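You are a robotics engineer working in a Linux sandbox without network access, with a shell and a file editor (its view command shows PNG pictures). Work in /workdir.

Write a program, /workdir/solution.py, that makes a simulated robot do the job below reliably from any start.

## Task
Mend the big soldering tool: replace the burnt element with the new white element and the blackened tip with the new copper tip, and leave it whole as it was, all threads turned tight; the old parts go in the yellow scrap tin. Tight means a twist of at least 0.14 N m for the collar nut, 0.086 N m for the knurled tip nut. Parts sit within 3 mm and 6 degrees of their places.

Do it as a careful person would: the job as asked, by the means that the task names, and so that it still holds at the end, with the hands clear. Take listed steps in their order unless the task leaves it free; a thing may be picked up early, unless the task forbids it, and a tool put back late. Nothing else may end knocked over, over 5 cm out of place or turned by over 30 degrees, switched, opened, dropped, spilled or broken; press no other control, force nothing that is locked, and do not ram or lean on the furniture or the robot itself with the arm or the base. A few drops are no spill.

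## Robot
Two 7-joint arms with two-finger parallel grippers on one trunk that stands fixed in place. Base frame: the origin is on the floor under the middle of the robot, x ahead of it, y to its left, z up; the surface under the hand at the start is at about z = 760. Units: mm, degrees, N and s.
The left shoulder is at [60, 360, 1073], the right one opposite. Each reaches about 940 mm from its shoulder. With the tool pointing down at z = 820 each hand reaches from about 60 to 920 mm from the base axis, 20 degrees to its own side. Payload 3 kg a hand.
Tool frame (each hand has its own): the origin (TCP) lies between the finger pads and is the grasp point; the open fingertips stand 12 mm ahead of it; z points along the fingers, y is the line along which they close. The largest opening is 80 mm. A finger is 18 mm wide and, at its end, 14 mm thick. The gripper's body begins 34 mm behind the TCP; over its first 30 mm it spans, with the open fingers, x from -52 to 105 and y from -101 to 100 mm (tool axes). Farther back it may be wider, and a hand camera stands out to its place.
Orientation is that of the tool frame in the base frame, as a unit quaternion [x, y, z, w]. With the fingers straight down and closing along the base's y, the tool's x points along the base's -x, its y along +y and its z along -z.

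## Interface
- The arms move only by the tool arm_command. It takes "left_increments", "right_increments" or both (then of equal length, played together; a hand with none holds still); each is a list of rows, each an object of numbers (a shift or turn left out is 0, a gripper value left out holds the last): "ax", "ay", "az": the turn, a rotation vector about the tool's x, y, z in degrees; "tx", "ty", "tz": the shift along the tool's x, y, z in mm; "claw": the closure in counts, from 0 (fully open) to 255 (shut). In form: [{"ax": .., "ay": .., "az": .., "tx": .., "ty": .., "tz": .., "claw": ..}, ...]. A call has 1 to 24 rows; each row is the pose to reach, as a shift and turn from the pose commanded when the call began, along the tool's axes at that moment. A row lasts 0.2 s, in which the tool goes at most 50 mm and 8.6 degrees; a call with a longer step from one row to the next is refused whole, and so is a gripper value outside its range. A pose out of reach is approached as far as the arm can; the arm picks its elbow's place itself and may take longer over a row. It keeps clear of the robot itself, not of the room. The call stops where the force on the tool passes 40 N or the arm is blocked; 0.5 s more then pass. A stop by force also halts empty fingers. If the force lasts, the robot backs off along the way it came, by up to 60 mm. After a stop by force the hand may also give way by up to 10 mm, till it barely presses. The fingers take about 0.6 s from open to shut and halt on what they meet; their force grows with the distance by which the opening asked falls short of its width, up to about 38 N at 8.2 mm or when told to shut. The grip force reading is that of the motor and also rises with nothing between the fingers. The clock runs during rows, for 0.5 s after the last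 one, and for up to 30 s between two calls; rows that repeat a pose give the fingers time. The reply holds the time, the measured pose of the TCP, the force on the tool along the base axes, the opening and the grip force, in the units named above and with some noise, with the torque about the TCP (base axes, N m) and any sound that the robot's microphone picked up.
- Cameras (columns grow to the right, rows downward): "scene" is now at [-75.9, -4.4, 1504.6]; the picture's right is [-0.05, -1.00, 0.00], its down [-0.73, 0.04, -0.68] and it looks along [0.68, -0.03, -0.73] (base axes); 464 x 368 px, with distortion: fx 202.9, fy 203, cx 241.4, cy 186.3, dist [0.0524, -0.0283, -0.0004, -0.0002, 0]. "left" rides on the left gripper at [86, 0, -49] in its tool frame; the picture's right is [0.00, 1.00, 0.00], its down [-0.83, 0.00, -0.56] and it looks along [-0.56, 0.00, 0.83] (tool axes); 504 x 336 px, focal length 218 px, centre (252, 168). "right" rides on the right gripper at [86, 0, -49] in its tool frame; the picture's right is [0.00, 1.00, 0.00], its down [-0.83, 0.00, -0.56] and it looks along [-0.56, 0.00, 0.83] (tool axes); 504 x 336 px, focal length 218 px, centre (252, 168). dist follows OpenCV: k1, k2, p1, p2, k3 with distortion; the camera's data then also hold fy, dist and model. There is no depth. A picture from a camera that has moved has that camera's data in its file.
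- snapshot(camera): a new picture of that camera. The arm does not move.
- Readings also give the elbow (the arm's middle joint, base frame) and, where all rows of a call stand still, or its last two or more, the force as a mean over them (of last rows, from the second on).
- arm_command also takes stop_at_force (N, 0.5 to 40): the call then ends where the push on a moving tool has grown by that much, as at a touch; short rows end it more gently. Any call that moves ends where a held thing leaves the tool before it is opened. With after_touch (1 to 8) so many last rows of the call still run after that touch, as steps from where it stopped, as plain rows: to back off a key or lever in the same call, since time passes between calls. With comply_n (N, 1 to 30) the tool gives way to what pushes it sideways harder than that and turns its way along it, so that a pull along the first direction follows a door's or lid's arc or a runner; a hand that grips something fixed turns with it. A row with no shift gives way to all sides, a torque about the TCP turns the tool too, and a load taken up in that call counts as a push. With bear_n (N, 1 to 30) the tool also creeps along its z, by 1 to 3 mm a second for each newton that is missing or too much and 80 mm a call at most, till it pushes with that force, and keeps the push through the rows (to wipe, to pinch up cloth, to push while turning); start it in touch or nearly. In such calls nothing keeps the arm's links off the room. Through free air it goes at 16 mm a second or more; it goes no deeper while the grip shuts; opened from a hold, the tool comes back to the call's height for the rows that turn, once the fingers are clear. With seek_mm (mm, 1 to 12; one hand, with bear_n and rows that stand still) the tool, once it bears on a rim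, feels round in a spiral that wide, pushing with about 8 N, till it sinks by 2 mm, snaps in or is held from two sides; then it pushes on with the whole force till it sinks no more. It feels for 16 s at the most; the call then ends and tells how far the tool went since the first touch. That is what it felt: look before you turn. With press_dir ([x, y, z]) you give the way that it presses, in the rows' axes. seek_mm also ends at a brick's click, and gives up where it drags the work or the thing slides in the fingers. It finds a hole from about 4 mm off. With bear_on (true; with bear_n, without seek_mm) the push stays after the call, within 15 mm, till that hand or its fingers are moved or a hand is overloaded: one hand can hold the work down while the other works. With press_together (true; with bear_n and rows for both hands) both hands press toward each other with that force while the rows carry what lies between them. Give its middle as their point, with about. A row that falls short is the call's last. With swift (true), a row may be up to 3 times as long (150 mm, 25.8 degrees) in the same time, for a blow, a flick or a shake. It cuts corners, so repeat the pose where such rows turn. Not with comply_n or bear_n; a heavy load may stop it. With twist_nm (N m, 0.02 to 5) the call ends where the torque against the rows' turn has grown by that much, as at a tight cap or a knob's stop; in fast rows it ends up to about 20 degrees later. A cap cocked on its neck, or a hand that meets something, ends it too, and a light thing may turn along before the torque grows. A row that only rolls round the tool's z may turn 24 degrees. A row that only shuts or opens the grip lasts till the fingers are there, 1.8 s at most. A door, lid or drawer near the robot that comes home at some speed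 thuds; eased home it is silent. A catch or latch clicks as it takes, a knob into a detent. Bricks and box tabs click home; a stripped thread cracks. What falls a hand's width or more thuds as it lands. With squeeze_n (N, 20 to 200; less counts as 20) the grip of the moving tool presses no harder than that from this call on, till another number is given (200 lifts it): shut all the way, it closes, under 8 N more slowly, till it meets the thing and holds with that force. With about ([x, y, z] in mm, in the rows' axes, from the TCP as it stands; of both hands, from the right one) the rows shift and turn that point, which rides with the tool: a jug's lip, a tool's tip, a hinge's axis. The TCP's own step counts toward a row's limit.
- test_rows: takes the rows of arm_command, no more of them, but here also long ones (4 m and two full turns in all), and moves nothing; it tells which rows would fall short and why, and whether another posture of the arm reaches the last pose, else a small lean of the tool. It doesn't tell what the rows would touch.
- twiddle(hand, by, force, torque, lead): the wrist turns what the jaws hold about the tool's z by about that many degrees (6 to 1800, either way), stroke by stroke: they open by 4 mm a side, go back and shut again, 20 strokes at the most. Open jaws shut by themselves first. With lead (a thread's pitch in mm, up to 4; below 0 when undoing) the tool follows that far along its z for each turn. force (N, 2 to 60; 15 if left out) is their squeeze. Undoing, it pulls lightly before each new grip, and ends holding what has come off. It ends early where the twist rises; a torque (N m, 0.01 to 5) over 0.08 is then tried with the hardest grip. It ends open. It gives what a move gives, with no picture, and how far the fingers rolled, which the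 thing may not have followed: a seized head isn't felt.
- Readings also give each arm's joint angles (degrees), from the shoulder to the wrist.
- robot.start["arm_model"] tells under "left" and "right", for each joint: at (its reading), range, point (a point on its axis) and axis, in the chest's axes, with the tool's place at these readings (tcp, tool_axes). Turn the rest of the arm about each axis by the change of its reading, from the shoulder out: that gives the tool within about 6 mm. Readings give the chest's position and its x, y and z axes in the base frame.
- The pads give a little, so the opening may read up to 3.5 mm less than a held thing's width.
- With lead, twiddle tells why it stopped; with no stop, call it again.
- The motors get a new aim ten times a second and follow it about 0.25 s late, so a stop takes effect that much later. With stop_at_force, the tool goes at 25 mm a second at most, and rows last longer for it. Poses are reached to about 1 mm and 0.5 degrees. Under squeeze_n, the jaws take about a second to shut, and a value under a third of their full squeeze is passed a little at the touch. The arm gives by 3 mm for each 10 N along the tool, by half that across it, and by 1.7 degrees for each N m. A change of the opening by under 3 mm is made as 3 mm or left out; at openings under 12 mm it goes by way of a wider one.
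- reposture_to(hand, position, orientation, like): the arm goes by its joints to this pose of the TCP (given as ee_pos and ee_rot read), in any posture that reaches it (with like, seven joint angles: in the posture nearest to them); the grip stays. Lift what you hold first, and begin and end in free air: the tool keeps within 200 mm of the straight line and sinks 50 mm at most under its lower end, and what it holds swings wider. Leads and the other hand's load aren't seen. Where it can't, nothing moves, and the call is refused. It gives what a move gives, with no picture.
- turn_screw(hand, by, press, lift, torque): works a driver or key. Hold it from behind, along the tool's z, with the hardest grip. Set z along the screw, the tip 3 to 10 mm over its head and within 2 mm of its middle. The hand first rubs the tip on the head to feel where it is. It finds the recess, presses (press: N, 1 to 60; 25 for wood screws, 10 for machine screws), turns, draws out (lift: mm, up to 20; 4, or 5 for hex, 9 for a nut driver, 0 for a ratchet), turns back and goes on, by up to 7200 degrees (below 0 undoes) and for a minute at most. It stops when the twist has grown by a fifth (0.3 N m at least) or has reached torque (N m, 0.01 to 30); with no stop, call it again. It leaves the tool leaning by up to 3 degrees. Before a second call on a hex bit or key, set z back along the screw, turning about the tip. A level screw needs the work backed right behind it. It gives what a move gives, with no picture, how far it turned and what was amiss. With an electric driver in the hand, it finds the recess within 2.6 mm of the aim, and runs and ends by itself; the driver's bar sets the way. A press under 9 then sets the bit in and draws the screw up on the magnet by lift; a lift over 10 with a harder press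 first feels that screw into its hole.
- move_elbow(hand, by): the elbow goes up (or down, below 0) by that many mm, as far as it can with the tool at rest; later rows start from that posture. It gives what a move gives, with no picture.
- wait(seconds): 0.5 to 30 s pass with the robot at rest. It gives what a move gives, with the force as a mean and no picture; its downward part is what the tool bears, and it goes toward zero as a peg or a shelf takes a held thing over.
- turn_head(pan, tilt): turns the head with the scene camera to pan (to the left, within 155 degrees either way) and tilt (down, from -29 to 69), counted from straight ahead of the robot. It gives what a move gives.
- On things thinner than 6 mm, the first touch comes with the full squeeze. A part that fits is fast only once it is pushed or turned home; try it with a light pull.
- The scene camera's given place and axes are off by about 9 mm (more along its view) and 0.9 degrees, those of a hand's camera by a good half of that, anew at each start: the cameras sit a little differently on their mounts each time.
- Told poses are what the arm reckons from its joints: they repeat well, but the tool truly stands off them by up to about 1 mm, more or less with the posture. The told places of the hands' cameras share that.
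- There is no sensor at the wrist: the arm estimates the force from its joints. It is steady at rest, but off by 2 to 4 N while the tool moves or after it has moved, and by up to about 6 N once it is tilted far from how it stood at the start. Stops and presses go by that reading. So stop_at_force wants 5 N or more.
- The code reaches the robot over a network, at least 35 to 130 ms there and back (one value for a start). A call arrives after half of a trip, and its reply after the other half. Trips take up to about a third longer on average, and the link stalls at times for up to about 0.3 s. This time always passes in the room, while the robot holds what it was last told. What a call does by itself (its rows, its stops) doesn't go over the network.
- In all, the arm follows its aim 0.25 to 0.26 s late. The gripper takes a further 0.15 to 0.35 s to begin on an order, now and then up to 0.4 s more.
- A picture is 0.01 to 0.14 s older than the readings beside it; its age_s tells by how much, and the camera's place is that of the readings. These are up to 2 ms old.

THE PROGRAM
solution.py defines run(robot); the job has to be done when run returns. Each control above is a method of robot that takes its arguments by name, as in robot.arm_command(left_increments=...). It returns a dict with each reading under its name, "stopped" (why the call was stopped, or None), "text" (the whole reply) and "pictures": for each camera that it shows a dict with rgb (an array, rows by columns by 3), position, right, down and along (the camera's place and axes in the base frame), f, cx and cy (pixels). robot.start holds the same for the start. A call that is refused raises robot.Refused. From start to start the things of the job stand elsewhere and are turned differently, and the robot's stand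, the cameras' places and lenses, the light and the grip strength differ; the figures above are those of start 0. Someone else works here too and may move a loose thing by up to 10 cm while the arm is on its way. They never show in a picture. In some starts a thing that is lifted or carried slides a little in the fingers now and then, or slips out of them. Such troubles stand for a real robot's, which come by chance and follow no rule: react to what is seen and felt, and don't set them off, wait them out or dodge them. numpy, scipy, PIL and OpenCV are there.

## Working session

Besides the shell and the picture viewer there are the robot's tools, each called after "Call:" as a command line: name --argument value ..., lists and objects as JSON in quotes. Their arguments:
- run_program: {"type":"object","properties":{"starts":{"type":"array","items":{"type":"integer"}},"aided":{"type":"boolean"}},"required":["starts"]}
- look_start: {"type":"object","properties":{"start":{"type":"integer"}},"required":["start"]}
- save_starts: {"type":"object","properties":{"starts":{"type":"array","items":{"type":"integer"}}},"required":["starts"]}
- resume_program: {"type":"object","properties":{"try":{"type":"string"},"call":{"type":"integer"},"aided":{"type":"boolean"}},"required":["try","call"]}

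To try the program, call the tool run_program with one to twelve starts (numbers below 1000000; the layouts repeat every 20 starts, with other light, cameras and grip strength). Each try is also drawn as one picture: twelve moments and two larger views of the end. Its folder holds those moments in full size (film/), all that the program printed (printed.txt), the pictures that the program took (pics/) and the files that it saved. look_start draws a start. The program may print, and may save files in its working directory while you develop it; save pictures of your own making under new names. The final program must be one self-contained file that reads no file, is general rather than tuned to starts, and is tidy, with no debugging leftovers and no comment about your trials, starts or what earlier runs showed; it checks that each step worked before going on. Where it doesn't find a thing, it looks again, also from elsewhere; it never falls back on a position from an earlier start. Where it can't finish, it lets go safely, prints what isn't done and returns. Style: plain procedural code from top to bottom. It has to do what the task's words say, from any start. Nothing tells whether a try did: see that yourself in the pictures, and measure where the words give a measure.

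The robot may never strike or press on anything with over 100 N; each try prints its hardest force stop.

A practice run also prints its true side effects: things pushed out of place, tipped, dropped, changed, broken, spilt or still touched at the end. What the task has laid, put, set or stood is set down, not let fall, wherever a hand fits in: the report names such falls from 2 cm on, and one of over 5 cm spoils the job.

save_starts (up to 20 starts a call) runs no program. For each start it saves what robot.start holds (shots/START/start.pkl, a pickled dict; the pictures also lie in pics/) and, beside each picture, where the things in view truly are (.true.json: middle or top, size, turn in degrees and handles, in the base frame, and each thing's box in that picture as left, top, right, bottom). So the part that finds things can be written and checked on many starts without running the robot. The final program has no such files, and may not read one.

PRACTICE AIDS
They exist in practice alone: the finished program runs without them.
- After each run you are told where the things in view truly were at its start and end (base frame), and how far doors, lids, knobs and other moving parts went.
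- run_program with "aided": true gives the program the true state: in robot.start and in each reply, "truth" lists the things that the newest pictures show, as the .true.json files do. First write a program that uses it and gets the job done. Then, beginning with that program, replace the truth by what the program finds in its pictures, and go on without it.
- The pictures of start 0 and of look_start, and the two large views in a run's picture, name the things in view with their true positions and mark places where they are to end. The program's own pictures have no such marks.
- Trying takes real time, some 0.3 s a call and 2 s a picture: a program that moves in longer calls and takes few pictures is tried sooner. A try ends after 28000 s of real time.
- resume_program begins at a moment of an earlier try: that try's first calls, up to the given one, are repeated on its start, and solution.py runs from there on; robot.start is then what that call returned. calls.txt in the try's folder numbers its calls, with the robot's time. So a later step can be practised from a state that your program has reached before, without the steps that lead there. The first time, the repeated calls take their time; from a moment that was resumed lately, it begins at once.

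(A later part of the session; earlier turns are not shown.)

Call:
run_program --starts '[265,262,280,281,283,288,291,293]' --aided true

```text
start 265: the program ran to its end; ended at 2364 s after 1323 calls; force stops 0; side effects: none; picture: runs/055_start265/film.png
truly, at the start (base frame, mm): steel barrel middle [530.0, -35.0, 907.0], turned -135.0 degrees; vented heat shield middle [530.0, -35.0, 894.0], turned -135.0 degrees; copper tip middle [651.0, 42.0, 790.0], turned 45.0 degrees; tip sleeve middle [530.0, -35.0, 949.0], turned -135.0 degrees; white element middle [622.0, 14.0, 793.0], turned 45.0 degrees; collar nut middle [530.0, -35.0, 867.0], turned -135.0 degrees; knurled tip nut middle [530.0, -35.0, 936.0], turned -135.0 degrees; blackened tip middle [530.0, -35.0, 951.0], turned -135.0 degrees; scrap top [523.0, 74.0, 764.0], turned -174.0 degrees; soldering tool leaflet middle [655.0, -198.0, 888.0], turned -135.0 degrees; black plant pot middle [940.0, -378.0, 1025.0], turned 110.0 degrees; black plant pot middle [940.0, -378.0, 1015.0], turned 80.0 degrees; black plant pot middle [940.0, -378.0, 1006.0], turned 50.0 degrees; black plant pot middle [940.0, -378.0, 996.0], turned 110.0 degrees; black plant pot middle [940.0, -378.0, 986.0], turned 80.0 degrees; black plant pot middle [940.0, -378.0, 976.0], turned 50.0 degrees
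truly, at the end (base frame, mm): steel barrel middle [531.0, -35.0, 907.0], turned 96.0 degrees; vented heat shield middle [531.0, -35.0, 894.0], turned 106.0 degrees; copper tip middle [531.0, -36.0, 951.0], turned -96.0 degrees; tip sleeve middle [531.0, -35.0, 949.0], turned 97.0 degrees; white element middle [530.0, -35.0, 883.0], turned -35.0 degrees; collar nut middle [530.0, -35.0, 867.0], turned 59.0 degrees; knurled tip nut middle [531.0, -35.0, 936.0], turned 172.0 degrees; burnt element middle [526.0, 102.0, 770.0], turned -97.0 degrees; blackened tip middle [512.0, 76.0, 769.0], turned 63.0 degrees; scrap top [524.0, 74.0, 764.0], turned -174.0 degrees; yellow scrap tin middle [524.0, 74.0, 771.0], turned -174.0 degrees; soldering tool leaflet middle [655.0, -198.0, 888.0], turned -135.0 degrees; dispenser cold tap lever middle [867.0, 17.0, 1021.0], turned to -0.0 degrees (shut 0.0, open 25.0)
truly, parts that move: dispenser cold tap lever turns from 0 (shut) to 25 (open) degrees: -0 at the start, -0 to -0 on the way, -0 at the end; dispenser hot tap lever turns from 0 (shut) to 25 (open) degrees: -0 at the start, -0 to -0 on the way, -0 at the end
The soldering tool is mended, with both nuts tight.

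start 262: the program ran to its end; ended at 714 s after 398 calls; force stops 0; side effects: bi spacer on the floor; picture: runs/055_start262/film.png
truly, at the start (base frame, mm): steel barrel middle [450.0, -50.0, 907.0], turned -90.0 degrees; vented heat shield middle [450.0, -50.0, 894.0], turned -90.0 degrees; copper tip middle [480.0, 90.0, 790.0], turned 90.0 degrees; tip sleeve middle [450.0, -50.0, 949.0], turned -90.0 degrees; white element middle [480.0, 50.0, 793.0], turned 90.0 degrees; collar nut middle [450.0, -50.0, 867.0], turned -90.0 degrees; knurled tip nut middle [450.0, -50.0, 936.0], turned -90.0 degrees; blackened tip middle [450.0, -50.0, 951.0], turned -90.0 degrees; scrap top [409.0, 143.0, 764.0], turned -96.0 degrees; dispenser cold tap lever middle [651.0, 225.0, 1021.0], turned to -0.0 degrees (shut 0.0, open 25.0); dispenser hot tap lever middle [651.0, 335.0, 1021.0], turned to -0.0 degrees (shut 0.0, open 25.0); soldering tool leaflet middle [654.0, -77.0, 888.0], turned -90.0 degrees; white water dispenser middle [768.0, 280.0, 1056.0], turned 90.0 degrees; yellow scrap tin middle [409.0, 143.0, 771.0], turned -96.0 degrees
truly, at the end (base frame, mm): steel barrel middle [398.0, -210.0, 791.0], turned -79.0 degrees; vented heat shield middle [398.0, -211.0, 778.0], turned -74.0 degrees; copper tip middle [480.0, 90.0, 790.0], turned 90.0 degrees; tip sleeve middle [463.0, -180.0, 769.0], turned -61.0 degrees; white element middle [480.0, 50.0, 793.0], turned 90.0 degrees; collar nut middle [398.0, -211.0, 776.0], turned 173.0 degrees; knurled tip nut middle [465.0, -231.0, 768.0], turned 90.0 degrees; burnt element middle [450.0, -50.0, 883.0], turned -90.0 degrees; blackened tip middle [403.0, 158.0, 769.0], turned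 148.0 degrees; scrap top [409.0, 143.0, 764.0], turned -96.0 degrees; dispenser hot tap lever middle [651.0, 335.0, 1021.0], turned to -0.0 degrees (shut 0.0, open 25.0); dispenser cold tap lever middle [651.0, 225.0, 1021.0], turned to -0.0 degrees (shut 0.0, open 25.0); soldering tool leaflet middle [654.0, -77.0, 888.0], turned -90.0 degrees; white water dispenser middle [768.0, 280.0, 1056.0], turned 90.0 degrees; yellow scrap tin middle [409.0, 143.0, 771.0], turned -96.0 degrees
truly, parts that move: dispenser cold tap lever turns from 0 (shut) to 25 (open) degrees: -0 at the start, -0 to -0 on the way, -0 at the end; dispenser hot tap lever turns from 0 (shut) to 25 (open) degrees: -0 at the start, -0 to -0 on the way, -0 at the end
Stopped because the spacer is not to be found on the bench. Not done: take off the spacer; scrap the burnt element; fit the white element; push the element home; put back the spacer; put back barrel, shield and collar; fit the copper tip; put back the sleeve; put back the tip nut; tighten the tip nut; tighten the collar nut; take the hand clear.

start 280: the program ran to its end; ended at 1597 s after 893 calls; force stops 0; side effects: none; picture: runs/055_start280/film.png
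truly, at the start (base frame, mm): steel barrel middle [566.0, -141.0, 907.0], turned -135.0 degrees; vented heat shield middle [566.0, -141.0, 894.0], turned -135.0 degrees; copper tip middle [686.0, -64.0, 790.0], turned 45.0 degrees; tip sleeve middle [566.0, -141.0, 949.0], turned -135.0 degrees; white element middle [658.0, -92.0, 793.0], turned 45.0 degrees; collar nut middle [566.0, -141.0, 867.0], turned -135.0 degrees; knurled tip nut middle [566.0, -141.0, 936.0], turned -135.0 degrees; blackened tip middle [566.0, -141.0, 951.0], turned -135.0 degrees; scrap top [534.0, -53.0, 764.0], turned 58.0 degrees; dispenser cold tap lever middle [902.0, -89.0, 1021.0], turned to -0.0 degrees (shut 0.0, open 25.0); soldering tool leaflet middle [691.0, -305.0, 888.0], turned -135.0 degrees; dispenser hot tap lever middle [980.0, -11.0, 1021.0], turned to -0.0 degrees (shut 0.0, open 25.0)
truly, at the end (base frame, mm): steel barrel middle [565.0, -142.0, 907.0], turned -122.0 degrees; vented heat shield middle [566.0, -141.0, 894.0], turned -113.0 degrees; copper tip middle [565.0, -142.0, 951.0], turned 45.0 degrees; tip sleeve middle [566.0, -142.0, 949.0], turned -179.0 degrees; white element middle [565.0, -142.0, 883.0], turned -21.0 degrees; collar nut middle [566.0, -141.0, 874.0], turned 131.0 degrees; knurled tip nut middle [354.0, -226.0, 770.0], turned 82.0 degrees; burnt element middle [533.0, -36.0, 770.0], turned 124.0 degrees; blackened tip middle [551.0, -47.0, 769.0], turned 175.0 degrees; scrap top [534.0, -53.0, 764.0], turned 58.0 degrees; yellow scrap tin middle [534.0, -53.0, 771.0], turned 58.0 degrees; soldering tool leaflet middle [691.0, -305.0, 888.0], turned -135.0 degrees
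truly, parts that move: dispenser cold tap lever turns from 0 (shut) to 25 (open) degrees: -0 at the start, -0 to -0 on the way, -0 at the end; dispenser hot tap lever turns from 0 (shut) to 25 (open) degrees: -0 at the start, -0 to -0 on the way, -0 at the end
The part could not be set aside: a move was stopped: out of reach.
Stopped because a move was stopped: out of reach. Not done: put back the tip nut; tighten the tip nut; tighten the collar nut; take the hand clear.

start 281: the program ran to its end; ended at 2934 s after 1647 calls; force stops 0; side effects: none; picture: runs/055_start281/film.png
truly, at the start (base frame, mm): steel barrel middle [495.0, -71.0, 907.0], turned -135.0 degrees; vented heat shield middle [495.0, -71.0, 894.0], turned -135.0 degrees; copper tip middle [615.0, 7.0, 790.0], turned 45.0 degrees; tip sleeve middle [495.0, -71.0, 949.0], turned -135.0 degrees; white element middle [587.0, -21.0, 793.0], turned 45.0 degrees; collar nut middle [495.0, -71.0, 867.0], turned -135.0 degrees; knurled tip nut middle [495.0, -71.0, 936.0], turned -135.0 degrees; blackened tip middle [495.0, -71.0, 951.0], turned -135.0 degrees; scrap top [547.0, 71.0, 764.0], turned -7.0 degrees; soldering tool leaflet middle [620.0, -234.0, 888.0], turned -135.0 degrees; black plant pot middle [905.0, -413.0, 1055.0], turned 50.0 degrees; black plant pot middle [905.0, -413.0, 1045.0], turned 80.0 degrees; black plant pot middle [905.0, -413.0, 1035.0], turned 50.0 degrees; black plant pot middle [905.0, -413.0, 1025.0], turned 110.0 degrees; black plant pot middle [905.0, -413.0, 1015.0], turned 80.0 degrees; black plant pot middle [905.0, -413.0, 1006.0], turned 50.0 degrees
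truly, at the end (base frame, mm): steel barrel middle [495.0, -71.0, 907.0], turned -25.0 degrees; vented heat shield middle [495.0, -71.0, 894.0], turned 20.0 degrees; copper tip middle [495.0, -71.0, 951.0], turned -60.0 degrees; tip sleeve middle [495.0, -71.0, 949.0], turned 77.0 degrees; white element middle [495.0, -71.0, 883.0], turned -37.0 degrees; collar nut middle [495.0, -71.0, 867.0], turned -61.0 degrees; knurled tip nut middle [495.0, -71.0, 936.0], turned 100.0 degrees; burnt element middle [541.0, 51.0, 770.0], turned -113.0 degrees; blackened tip middle [534.0, 80.0, 769.0], turned 65.0 degrees; scrap top [548.0, 71.0, 764.0], turned -7.0 degrees; yellow scrap tin middle [548.0, 71.0, 771.0], turned -7.0 degrees; soldering tool leaflet middle [620.0, -234.0, 888.0], turned -135.0 degrees
truly, parts that move: dispenser cold tap lever turns from 0 (shut) to 25 (open) degrees: -0 at the start, -0 to -0 on the way, -0 at the end; dispenser hot tap lever turns from 0 (shut) to 25 (open) degrees: -0 at the start, -0 to -0 on the way, -0 at the end
The soldering tool is mended, with both nuts tight.

start 283: the program ran to its end; ended at 1290 s after 697 calls; force stops 0; side effects: none; picture: runs/055_start283/film.png
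truly, at the start (base frame, mm): steel barrel middle [636.0, -141.0, 907.0], turned -135.0 degrees; vented heat shield middle [636.0, -141.0, 894.0], turned -135.0 degrees; copper tip middle [757.0, -64.0, 790.0], turned 45.0 degrees; tip sleeve middle [636.0, -141.0, 949.0], turned -135.0 degrees; white element middle [728.0, -92.0, 793.0], turned 45.0 degrees; collar nut middle [636.0, -141.0, 867.0], turned -135.0 degrees; knurled tip nut middle [636.0, -141.0, 936.0], turned -135.0 degrees; blackened tip middle [636.0, -141.0, 951.0], turned -135.0 degrees; scrap top [701.0, 20.0, 764.0], turned -135.0 degrees; yellow scrap tin middle [701.0, 20.0, 771.0], turned -135.0 degrees
truly, at the end (base frame, mm): ceramic spacer middle [522.0, -111.0, 774.0], turned -159.0 degrees; steel barrel middle [488.0, -218.0, 791.0], turned -120.0 degrees; vented heat shield middle [488.0, -219.0, 778.0], turned -117.0 degrees; copper tip middle [757.0, -64.0, 790.0], turned 45.0 degrees; tip sleeve middle [556.0, -243.0, 769.0], turned -4.0 degrees; white element middle [636.0, -141.0, 883.0], turned -31.0 degrees; collar nut middle [488.0, -219.0, 776.0], turned 130.0 degrees; knurled tip nut middle [520.0, -278.0, 768.0], turned 36.0 degrees; burnt element middle [723.0, 23.0, 770.0], turned -32.0 degrees; blackened tip middle [710.0, 34.0, 769.0], turned -59.0 degrees; scrap top [702.0, 20.0, 764.0], turned -135.0 degrees; yellow scrap tin middle [702.0, 20.0, 771.0], turned -135.0 degrees; dispenser cold tap lever middle [973.0, -89.0, 1021.0], turned to -0.0 degrees (shut 0.0, open 25.0); soldering tool leaflet middle [761.0, -305.0, 888.0], turned -135.0 degrees
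truly, parts that move: dispenser cold tap lever turns from 0 (shut) to 25 (open) degrees: -0 at the start, -0 to -0 on the way, -0 at the end; dispenser hot tap lever turns from 0 (shut) to 25 (open) degrees: -0 at the start, -0 to -0 on the way, -0 at the end
Stopped because the spacer is not to be found on the bench. Not done: put back the spacer; put back barrel, shield and collar; fit the copper tip; put back the sleeve; put back the tip nut; tighten the tip nut; tighten the collar nut; take the hand clear.

start 288: the program ran to its end; ended at 853 s after 513 calls; force stops 0; side effects: none; picture: runs/055_start288/film.png
truly, at the start (base frame, mm): steel barrel middle [450.0, -150.0, 907.0], turned -90.0 degrees; vented heat shield middle [450.0, -150.0, 894.0], turned -90.0 degrees; copper tip middle [480.0, -10.0, 790.0], turned 90.0 degrees; tip sleeve middle [450.0, -150.0, 949.0], turned -90.0 degrees; white element middle [480.0, -50.0, 793.0], turned 90.0 degrees; collar nut middle [450.0, -150.0, 867.0], turned -90.0 degrees; knurled tip nut middle [450.0, -150.0, 936.0], turned -90.0 degrees; blackened tip middle [450.0, -150.0, 951.0], turned -90.0 degrees; scrap top [421.0, 60.0, 764.0], turned 89.0 degrees; dispenser cold tap lever middle [651.0, 125.0, 1021.0], turned to -0.0 degrees (shut 0.0, open 25.0); dispenser hot tap lever middle [651.0, 235.0, 1021.0], turned to -0.0 degrees (shut 0.0, open 25.0); yellow scrap tin middle [421.0, 60.0, 771.0], turned 89.0 degrees; soldering tool leaflet middle [654.0, -177.0, 888.0], turned -90.0 degrees
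truly, at the end (base frame, mm): ceramic spacer middle [509.0, -256.0, 774.0], turned 78.0 degrees; steel barrel middle [399.0, -309.0, 791.0], turned -68.0 degrees; vented heat shield middle [398.0, -309.0, 778.0], turned -67.0 degrees; copper tip middle [480.0, -10.0, 790.0], turned 90.0 degrees; tip sleeve middle [464.0, -278.0, 769.0], turned -54.0 degrees; white element middle [450.0, -150.0, 883.0], turned -1.0 degrees; collar nut middle [399.0, -309.0, 776.0], turned 178.0 degrees; knurled tip nut middle [464.0, -328.0, 768.0], turned 79.0 degrees; burnt element middle [397.0, 78.0, 770.0], turned 180.0 degrees; blackened tip middle [422.0, 74.0, 769.0], turned 7.0 degrees; scrap top [421.0, 60.0, 764.0], turned 89.0 degrees; soldering tool leaflet middle [654.0, -177.0, 888.0], turned -90.0 degrees; dispenser hot tap lever middle [651.0, 235.0, 1021.0], turned to -0.0 degrees (shut 0.0, open 25.0); dispenser cold tap lever middle [651.0, 125.0, 1021.0], turned to -0.0 degrees (shut 0.0, open 25.0); yellow scrap tin middle [421.0, 60.0, 771.0], turned 89.0 degrees
truly, parts that move: dispenser cold tap lever turns from 0 (shut) to 25 (open) degrees: -0 at the start, -0 to -0 on the way, -0 at the end; dispenser hot tap lever turns from 0 (shut) to 25 (open) degrees: -0 at the start, -0 to -0 on the way, -0 at the end
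Stopped because there is no room for the hand round the spacer. Not done: put back the spacer; put back barrel, shield and collar; fit the copper tip; put back the sleeve; put back the tip nut; tighten the tip nut; tighten the collar nut; take the hand clear.

start 291: the program ran to its end; ended at 2337 s after 1368 calls; force stops 0; side effects: none; picture: runs/055_start291/film.png
truly, at the start (base frame, mm): steel barrel middle [530.0, -177.0, 907.0], turned -135.0 degrees; vented heat shield middle [530.0, -177.0, 894.0], turned -135.0 degrees; copper tip middle [651.0, -99.0, 790.0], turned 45.0 degrees; tip sleeve middle [530.0, -177.0, 949.0], turned -135.0 degrees; white element middle [622.0, -127.0, 793.0], turned 45.0 degrees; collar nut middle [530.0, -177.0, 867.0], turned -135.0 degrees; knurled tip nut middle [530.0, -177.0, 936.0], turned -135.0 degrees; blackened tip middle [530.0, -177.0, 951.0], turned -135.0 degrees; scrap top [572.0, -37.0, 764.0], turned -33.0 degrees; dispenser cold tap lever middle [867.0, -124.0, 1021.0], turned to -0.0 degrees (shut 0.0, open 25.0); yellow scrap tin middle [572.0, -37.0, 771.0], turned -33.0 degrees; soldering tool leaflet middle [655.0, -340.0, 888.0], turned -135.0 degrees
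truly, at the end (base frame, mm): vented heat shield middle [531.0, -177.0, 894.0], turned 27.0 degrees; copper tip middle [531.0, -176.0, 951.0], turned -171.0 degrees; tip sleeve middle [530.0, -176.0, 949.0], turned 136.0 degrees; white element middle [530.0, -177.0, 883.0], turned -144.0 degrees; collar nut middle [530.0, -177.0, 867.0], turned -6.0 degrees; knurled tip nut middle [530.0, -176.0, 936.0], turned 130.0 degrees; burnt element middle [585.0, -14.0, 770.0], turned -125.0 degrees; blackened tip middle [561.0, -30.0, 769.0], turned -107.0 degrees; scrap top [572.0, -37.0, 764.0], turned -33.0 degrees; yellow scrap tin middle [572.0, -37.0, 771.0], turned -33.0 degrees; dispenser cold tap lever middle [867.0, -124.0, 1021.0], turned to -0.0 degrees (shut 0.0, open 25.0); soldering tool leaflet middle [655.0, -340.0, 888.0], turned -135.0 degrees
truly, parts that move: dispenser cold tap lever turns from 0 (shut) to 25 (open) degrees: -0 at the start, -0 to -0 on the way, -0 at the end; dispenser hot tap lever turns from 0 (shut) to 25 (open) degrees: -0 at the start, -0 to -0 on the way, -0 at the end
The soldering tool is mended, with both nuts tight.

start 293: the program ran to its end; ended at 4335 s after 2024 calls; force stops 1, the hardest at 40 N; side effects: none; picture: runs/055_start293/film.png
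truly, at the start (base frame, mm): steel barrel middle [566.0, -71.0, 907.0], turned -135.0 degrees; vented heat shield middle [566.0, -71.0, 894.0], turned -135.0 degrees; copper tip middle [686.0, 7.0, 790.0], turned 45.0 degrees; tip sleeve middle [566.0, -71.0, 949.0], turned -135.0 degrees; white element middle [658.0, -21.0, 793.0], turned 45.0 degrees; collar nut middle [566.0, -71.0, 867.0], turned -135.0 degrees; knurled tip nut middle [566.0, -71.0, 936.0], turned -135.0 degrees; blackened tip middle [566.0, -71.0, 951.0], turned -135.0 degrees; scrap top [631.0, 90.0, 764.0], turned -135.0 degrees; soldering tool leaflet middle [691.0, -234.0, 888.0], turned -135.0 degrees; dispenser cold tap lever middle [902.0, -19.0, 1021.0], turned to -0.0 degrees (shut 0.0, open 25.0)
truly, at the end (base frame, mm): steel barrel middle [566.0, -71.0, 907.0], turned 4.0 degrees; vented heat shield middle [566.0, -71.0, 894.0], turned 33.0 degrees; copper tip middle [566.0, -71.0, 951.0], turned 85.0 degrees; tip sleeve middle [449.0, -205.0, 769.0], turned -58.0 degrees; white element middle [566.0, -71.0, 883.0], turned 55.0 degrees; collar nut middle [566.0, -71.0, 867.0], turned 80.0 degrees; knurled tip nut middle [566.0, -71.0, 935.0], turned -157.0 degrees; burnt element middle [658.0, 88.0, 770.0], turned 137.0 degrees; blackened tip middle [639.0, 108.0, 769.0], turned 148.0 degrees; scrap top [631.0, 90.0, 764.0], turned -135.0 degrees; soldering tool leaflet middle [691.0, -234.0, 888.0], turned -135.0 degrees; yellow scrap tin middle [631.0, 90.0, 771.0], turned -135.0 degrees; dispenser cold tap lever middle [902.0, -19.0, 1021.0], turned to -0.0 degrees (shut 0.0, open 25.0)
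truly, parts that move: dispenser cold tap lever turns from 0 (shut) to 25 (open) degrees: -0 at the start, -0 to -0 on the way, -0 at the end; dispenser hot tap lever turns from 0 (shut) to 25 (open) degrees: -0 at the start, -0 to -0 on the way, -0 at the end
The soldering tool is mended, with both nuts tight.
```

```bash
cd /workdir; wc -l src/*; ls runs | tail -20
```

```text
  193 src/a_motion.py
  220 src/b_vision.py
  117 src/c_find.py
  377 src/d_bench.py
  412 src/e_parts.py
  240 src/f_job.py
   48 src/z_debug.py
 1607 total
053_start261
053_start262
053_start263
053_start264
053_start265
053_start267
053_start268
053_start270
053_start271
053_start272
053_start273
054_start262
055_start262
055_start265
055_start280
055_start281
055_start283
055_start288
055_start291
055_start293
```

```bash
cd /workdir; cat src/f_job*
```

```text
# ---------------------------------------------------------------- the tip nut

def turn_nut(way, presses, height):
    """Half turns of the tip nut, way 1 undoing; pressing on it keeps the barrel from spinning along."""
    yaw = S["radial"] + 70 - 90 * way
    straighten_arm()
    over_tool(215, yaw, 32)
    for press in presses:
        settle(on_tool(height + NUT_GRIP), yaw)
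        if abs(jaws(0) - PARTS["tip nut"]["width"]) > 2.2:
            raise GiveUp("the tip nut is not on the tool")
        roll(180 * way, bear_n=press)
        jaws(32)
        height = min(max(height + 0.5 * way, NUT_FOOT), PARTS["tip nut"]["seat"])
        go(above(S["aim"], height + NUT_GRIP + 1))
        roll(-180 * way)


def undo_nut():
    dbg_begin()  #DBG
    turn_nut(1, [25] + [10] * 8, NUT_FOOT)


def undo_nut_further():
    turn_nut(1, [30, 15, 10], NUT_FOOT + 2)


def tighten_nut():
    """Screw the tip nut down, tighten it against the pressed barrel, and see that it is as low as it was."""
    high = PARTS["tip nut"]["seat"] - NUT_FOOT
    for allowed in (1.3, 1.8, 2.3):
        turn_nut(-1, [8] + [24] * math.ceil(2 * max(high, 0) + 3.5), NUT_FOOT + high)
        seen, match = height_of(look_round_tool(), NUT_ON_TOOL, on_tool(NUT_FOOT))
        high = seen - S["nut height"]
        log("NUT", "%.1f %.2f" % (high, match), dbg_true("tip nut", on_tool(NUT_FOOT)))  #DBG
        if high < allowed and match > 0.08:
            S["built in"] = {"new element", "spacer", "head"}
            return
    raise GiveUp("the tip nut does not go down its thread")


# ---------------------------------------------------------------- the collar nut

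def at_collar(turn, lift, back=0.0):
    """The pose for gripping the collar from the side, turn counted from the line of the arm."""
    yaw = S["radial"] + turn
    point = on_tool(COLLAR_FOOT + 23 + lift) + 3 * heading(yaw)
    return point - back * attitude(yaw, COLLAR_TILT)[:, 2], yaw, COLLAR_TILT


def swing(turn, begin_lift, end_lift, **options):
    """Swing the hand round the collar to that turn."""
    first = S["yaw"] - S["radial"]
    count = max(1, math.ceil(abs(turn - first) / 7))
    why = follow([at_collar(first + (turn - first) * share, begin_lift + (end_lift - begin_lift) * share)
                  for share in np.arange(1, count + 1) / count], **options)
    if why == "out of reach":
        raise GiveUp("the arm cannot swing round the collar nut")
    return why


def face_collar():
    point, yaw, tilt = at_collar(SWING_MIDDLE, 0, 70)
    straighten_arm()
    rise()
    go(above(point, TRAVEL), yaw, 0)
    go(above(point, TRAVEL), yaw, tilt)


def close_in(lift):
    go(*at_collar(SWING_MIDDLE, lift, 20))
    adopt_measured()
    go(*at_collar(SWING_MIDDLE, lift), step=5, stop_at_force=12)


def grip_collar():
    if abs(jaws(0) - 39) > 3:
        raise GiveUp("the collar nut is not between the fingers")


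def collar_lift():
    """Look at the collar from the side. Gives how far it stands above where it was first seen.

    After a fall it can sit askew on the barrel's flange. Gripped from all sides, it drops over that.
    """
    for _ in range(4):
        view = look(*at_collar(SWING_MIDDLE, 0, 70), opening=58)
        height, match = height_of([view], COLLAR_ON_TOOL, on_tool(COLLAR_FOOT + 3), 9)
        askew = locate([view], COLLAR_ON_TOOL, on_tool(PARTS["barrel"]["seat"]))[1]
        log("COLLAR", "%.1f %.2f %.2f" % (height - S["table"], match, askew), dbg_true("collar", on_tool(COLLAR_FOOT)))  #DBG
        if match > max(0.12, askew - 0.08):
            return min(max(height - S.setdefault("collar height", height), 0), COLLAR_TRAVEL)
        close_in(2 * COLLAR_TRAVEL)
        for turn in (SWING_BEGIN, SWING_END, SWING_MIDDLE):
            swing(turn, 2 * COLLAR_TRAVEL, 2 * COLLAR_TRAVEL)
            grip_collar()
            jaws(58)
    raise GiveUp("the collar nut is not to be seen on its thread")


def leave_collar():
    jaws(58)
    go(*at_collar(S["yaw"] - S["radial"], 0, 70))
    go(above(S["aim"], TRAVEL))
    rise()


def undo_collar():
    """Unscrew the collar until a light pull lifts it."""
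    face_collar()
    lift = collar_lift()
    close_in(lift)
    for _ in range(28):
        swing(SWING_BEGIN, lift, lift)
        grip_collar()
        raised = min(COLLAR_TRAVEL, lift + STROKE_LIFT)
        swing(SWING_END, lift, raised)
        if lift >= COLLAR_TRAVEL:
            if not move(S["aim"] + 4 * UP, step=1, stop_at_force=8):
                move(S["aim"] - 2.5 * UP, step=0.8, stop_at_force=6)
                leave_collar()
                return
            move(*at_collar(SWING_END, lift))
        lift = raised
        jaws(54)
    raise GiveUp("the collar nut does not come free")


def tightening_stroke(lift):
    """Turn the collar down a stroke, or till the fingers slip round it. Gives the twist that it stood."""
    swing(SWING_END, lift, lift)
    grip_collar()
    swing(SWING_BEGIN, lift, max(0, lift - STROKE_LIFT))
    twist = S["reply"]["right_moment"][2]
    jaws(54)
    log("TIGHTEN", "%.1f %.2f" % (lift, twist - S["reply"]["right_moment"][2]), dbg_true("collar", on_tool(COLLAR_FOOT)))  #DBG
    return twist - S["reply"]["right_moment"][2]


def tighten_collar():
    """Screw the collar down the whole of its thread and three strokes more. See and feel that it is tight."""
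    face_collar()
    lift, thread = collar_lift(), COLLAR_TRAVEL
    for _ in range(3):
        close_in(lift)
        twists = [tightening_stroke(max(0, lift - stroke * STROKE_LIFT))
                  for stroke in range(math.ceil(thread / STROKE_LIFT) + 3)]
        swing(SWING_MIDDLE, 0, 0)
        lift = thread = collar_lift()
        if lift < 3 and np.mean(twists[-3:]) > COLLAR_TIGHT:
            break
    else:
        if lift >= 3:
            raise GiveUp("the collar nut does not go down its thread")
        S["doubts"].append("the fingers slip round the collar nut, but its twist could not be told from the noise")
    leave_collar()


# ---------------------------------------------------------------- the job

def close_up():
    """Tighten the collar over an element that sits in its catch. Work on the tip nut can jolt it out."""
    for tries_left in (3, 2, 1, 0):
        if S["popped"]:
            undo_collar()
            transfer("head", park, undo_collar)
            if "spacer" not in S["built in"]:
                transfer("spacer", build_in)
            press_element()
            transfer("head", build_in)
        if not S["popped"] or not tries_left:
            tighten_collar()
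        if not S["popped"]:
            return
    S["doubts"].append("the white element is in its place but was heard to leave its catch")


def withdraw():
    go(above(S["aim"], TRAVEL + 100))


def let_go():
    """Set down what the hand holds and take the hand clear."""
    try:
        if S["tilt"] < -50 and S["aim"][2] - S["table"] < 150:
            leave_collar()
        if S["holding"]:
            rise()
            park(S["holding"])
    except (GiveUp, Dropped, S["robot"].Refused) as trouble:
        print(f"The part could not be set aside: {trouble}.")
    try:
        if S["holding"] and S["width"] > 3:
            S["holding"] = None
            move(above(S["aim"], 14), step=1.25, stop_at_force=6)
        release()
        rise()
    except (GiveUp, S["robot"].Refused) as trouble:
        print(f"The hand could not be lifted clear: {trouble}.")


def run(robot):
    begin(robot)
    steps = [
        ("find the tool and the parts", survey),
        ("undo the tip nut", undo_nut),
        ("take off the tip nut", transfer, "tip nut", park, undo_nut_further),
        ("take off the sleeve", transfer, "sleeve", park),
        ("scrap the blackened tip", transfer, "old tip", scrap),
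        ("undo the collar nut", undo_collar),
        ("lift off barrel, shield and collar", transfer, "barrel", park, undo_collar),
        ("take off the spacer", transfer, "spacer", park),
        ("scrap the burnt element", transfer, "old element", scrap),
        ("fit the white element", transfer, "new element", build_in),
        ("push the element home", press_element),
        ("put back the spacer", transfer, "spacer", build_in),
        ("put back barrel, shield and collar", transfer, "barrel", build_in),
        ("fit the copper tip", transfer, "new tip", build_in),
        ("put back the sleeve", transfer, "sleeve", build_in),
        ("put back the tip nut", transfer, "tip nut", build_in),
        ("tighten the tip nut", tighten_nut),
        ("tighten the collar nut", close_up),
        ("take the hand clear", withdraw),
    ]
    for done, (_, step, *details) in enumerate(steps):
        log("STEP", steps[done][0])  #DBG
        try:
            step(*details)
        except Exception as trouble:  # whatever it is, the hand must let go safely
            log("GIVEUP", trouble)  #DBG
            let_go()
            print(f"Stopped because {trouble}. Not done: " + "; ".join(left[0] for left in steps[done:]) + ".")
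            break
    else:
        dbg_end()  #DBG
        print("The soldering tool is mended, with both nuts tight.")
    for doubt in S["doubts"]:
        print(f"In doubt: {doubt}.")
```

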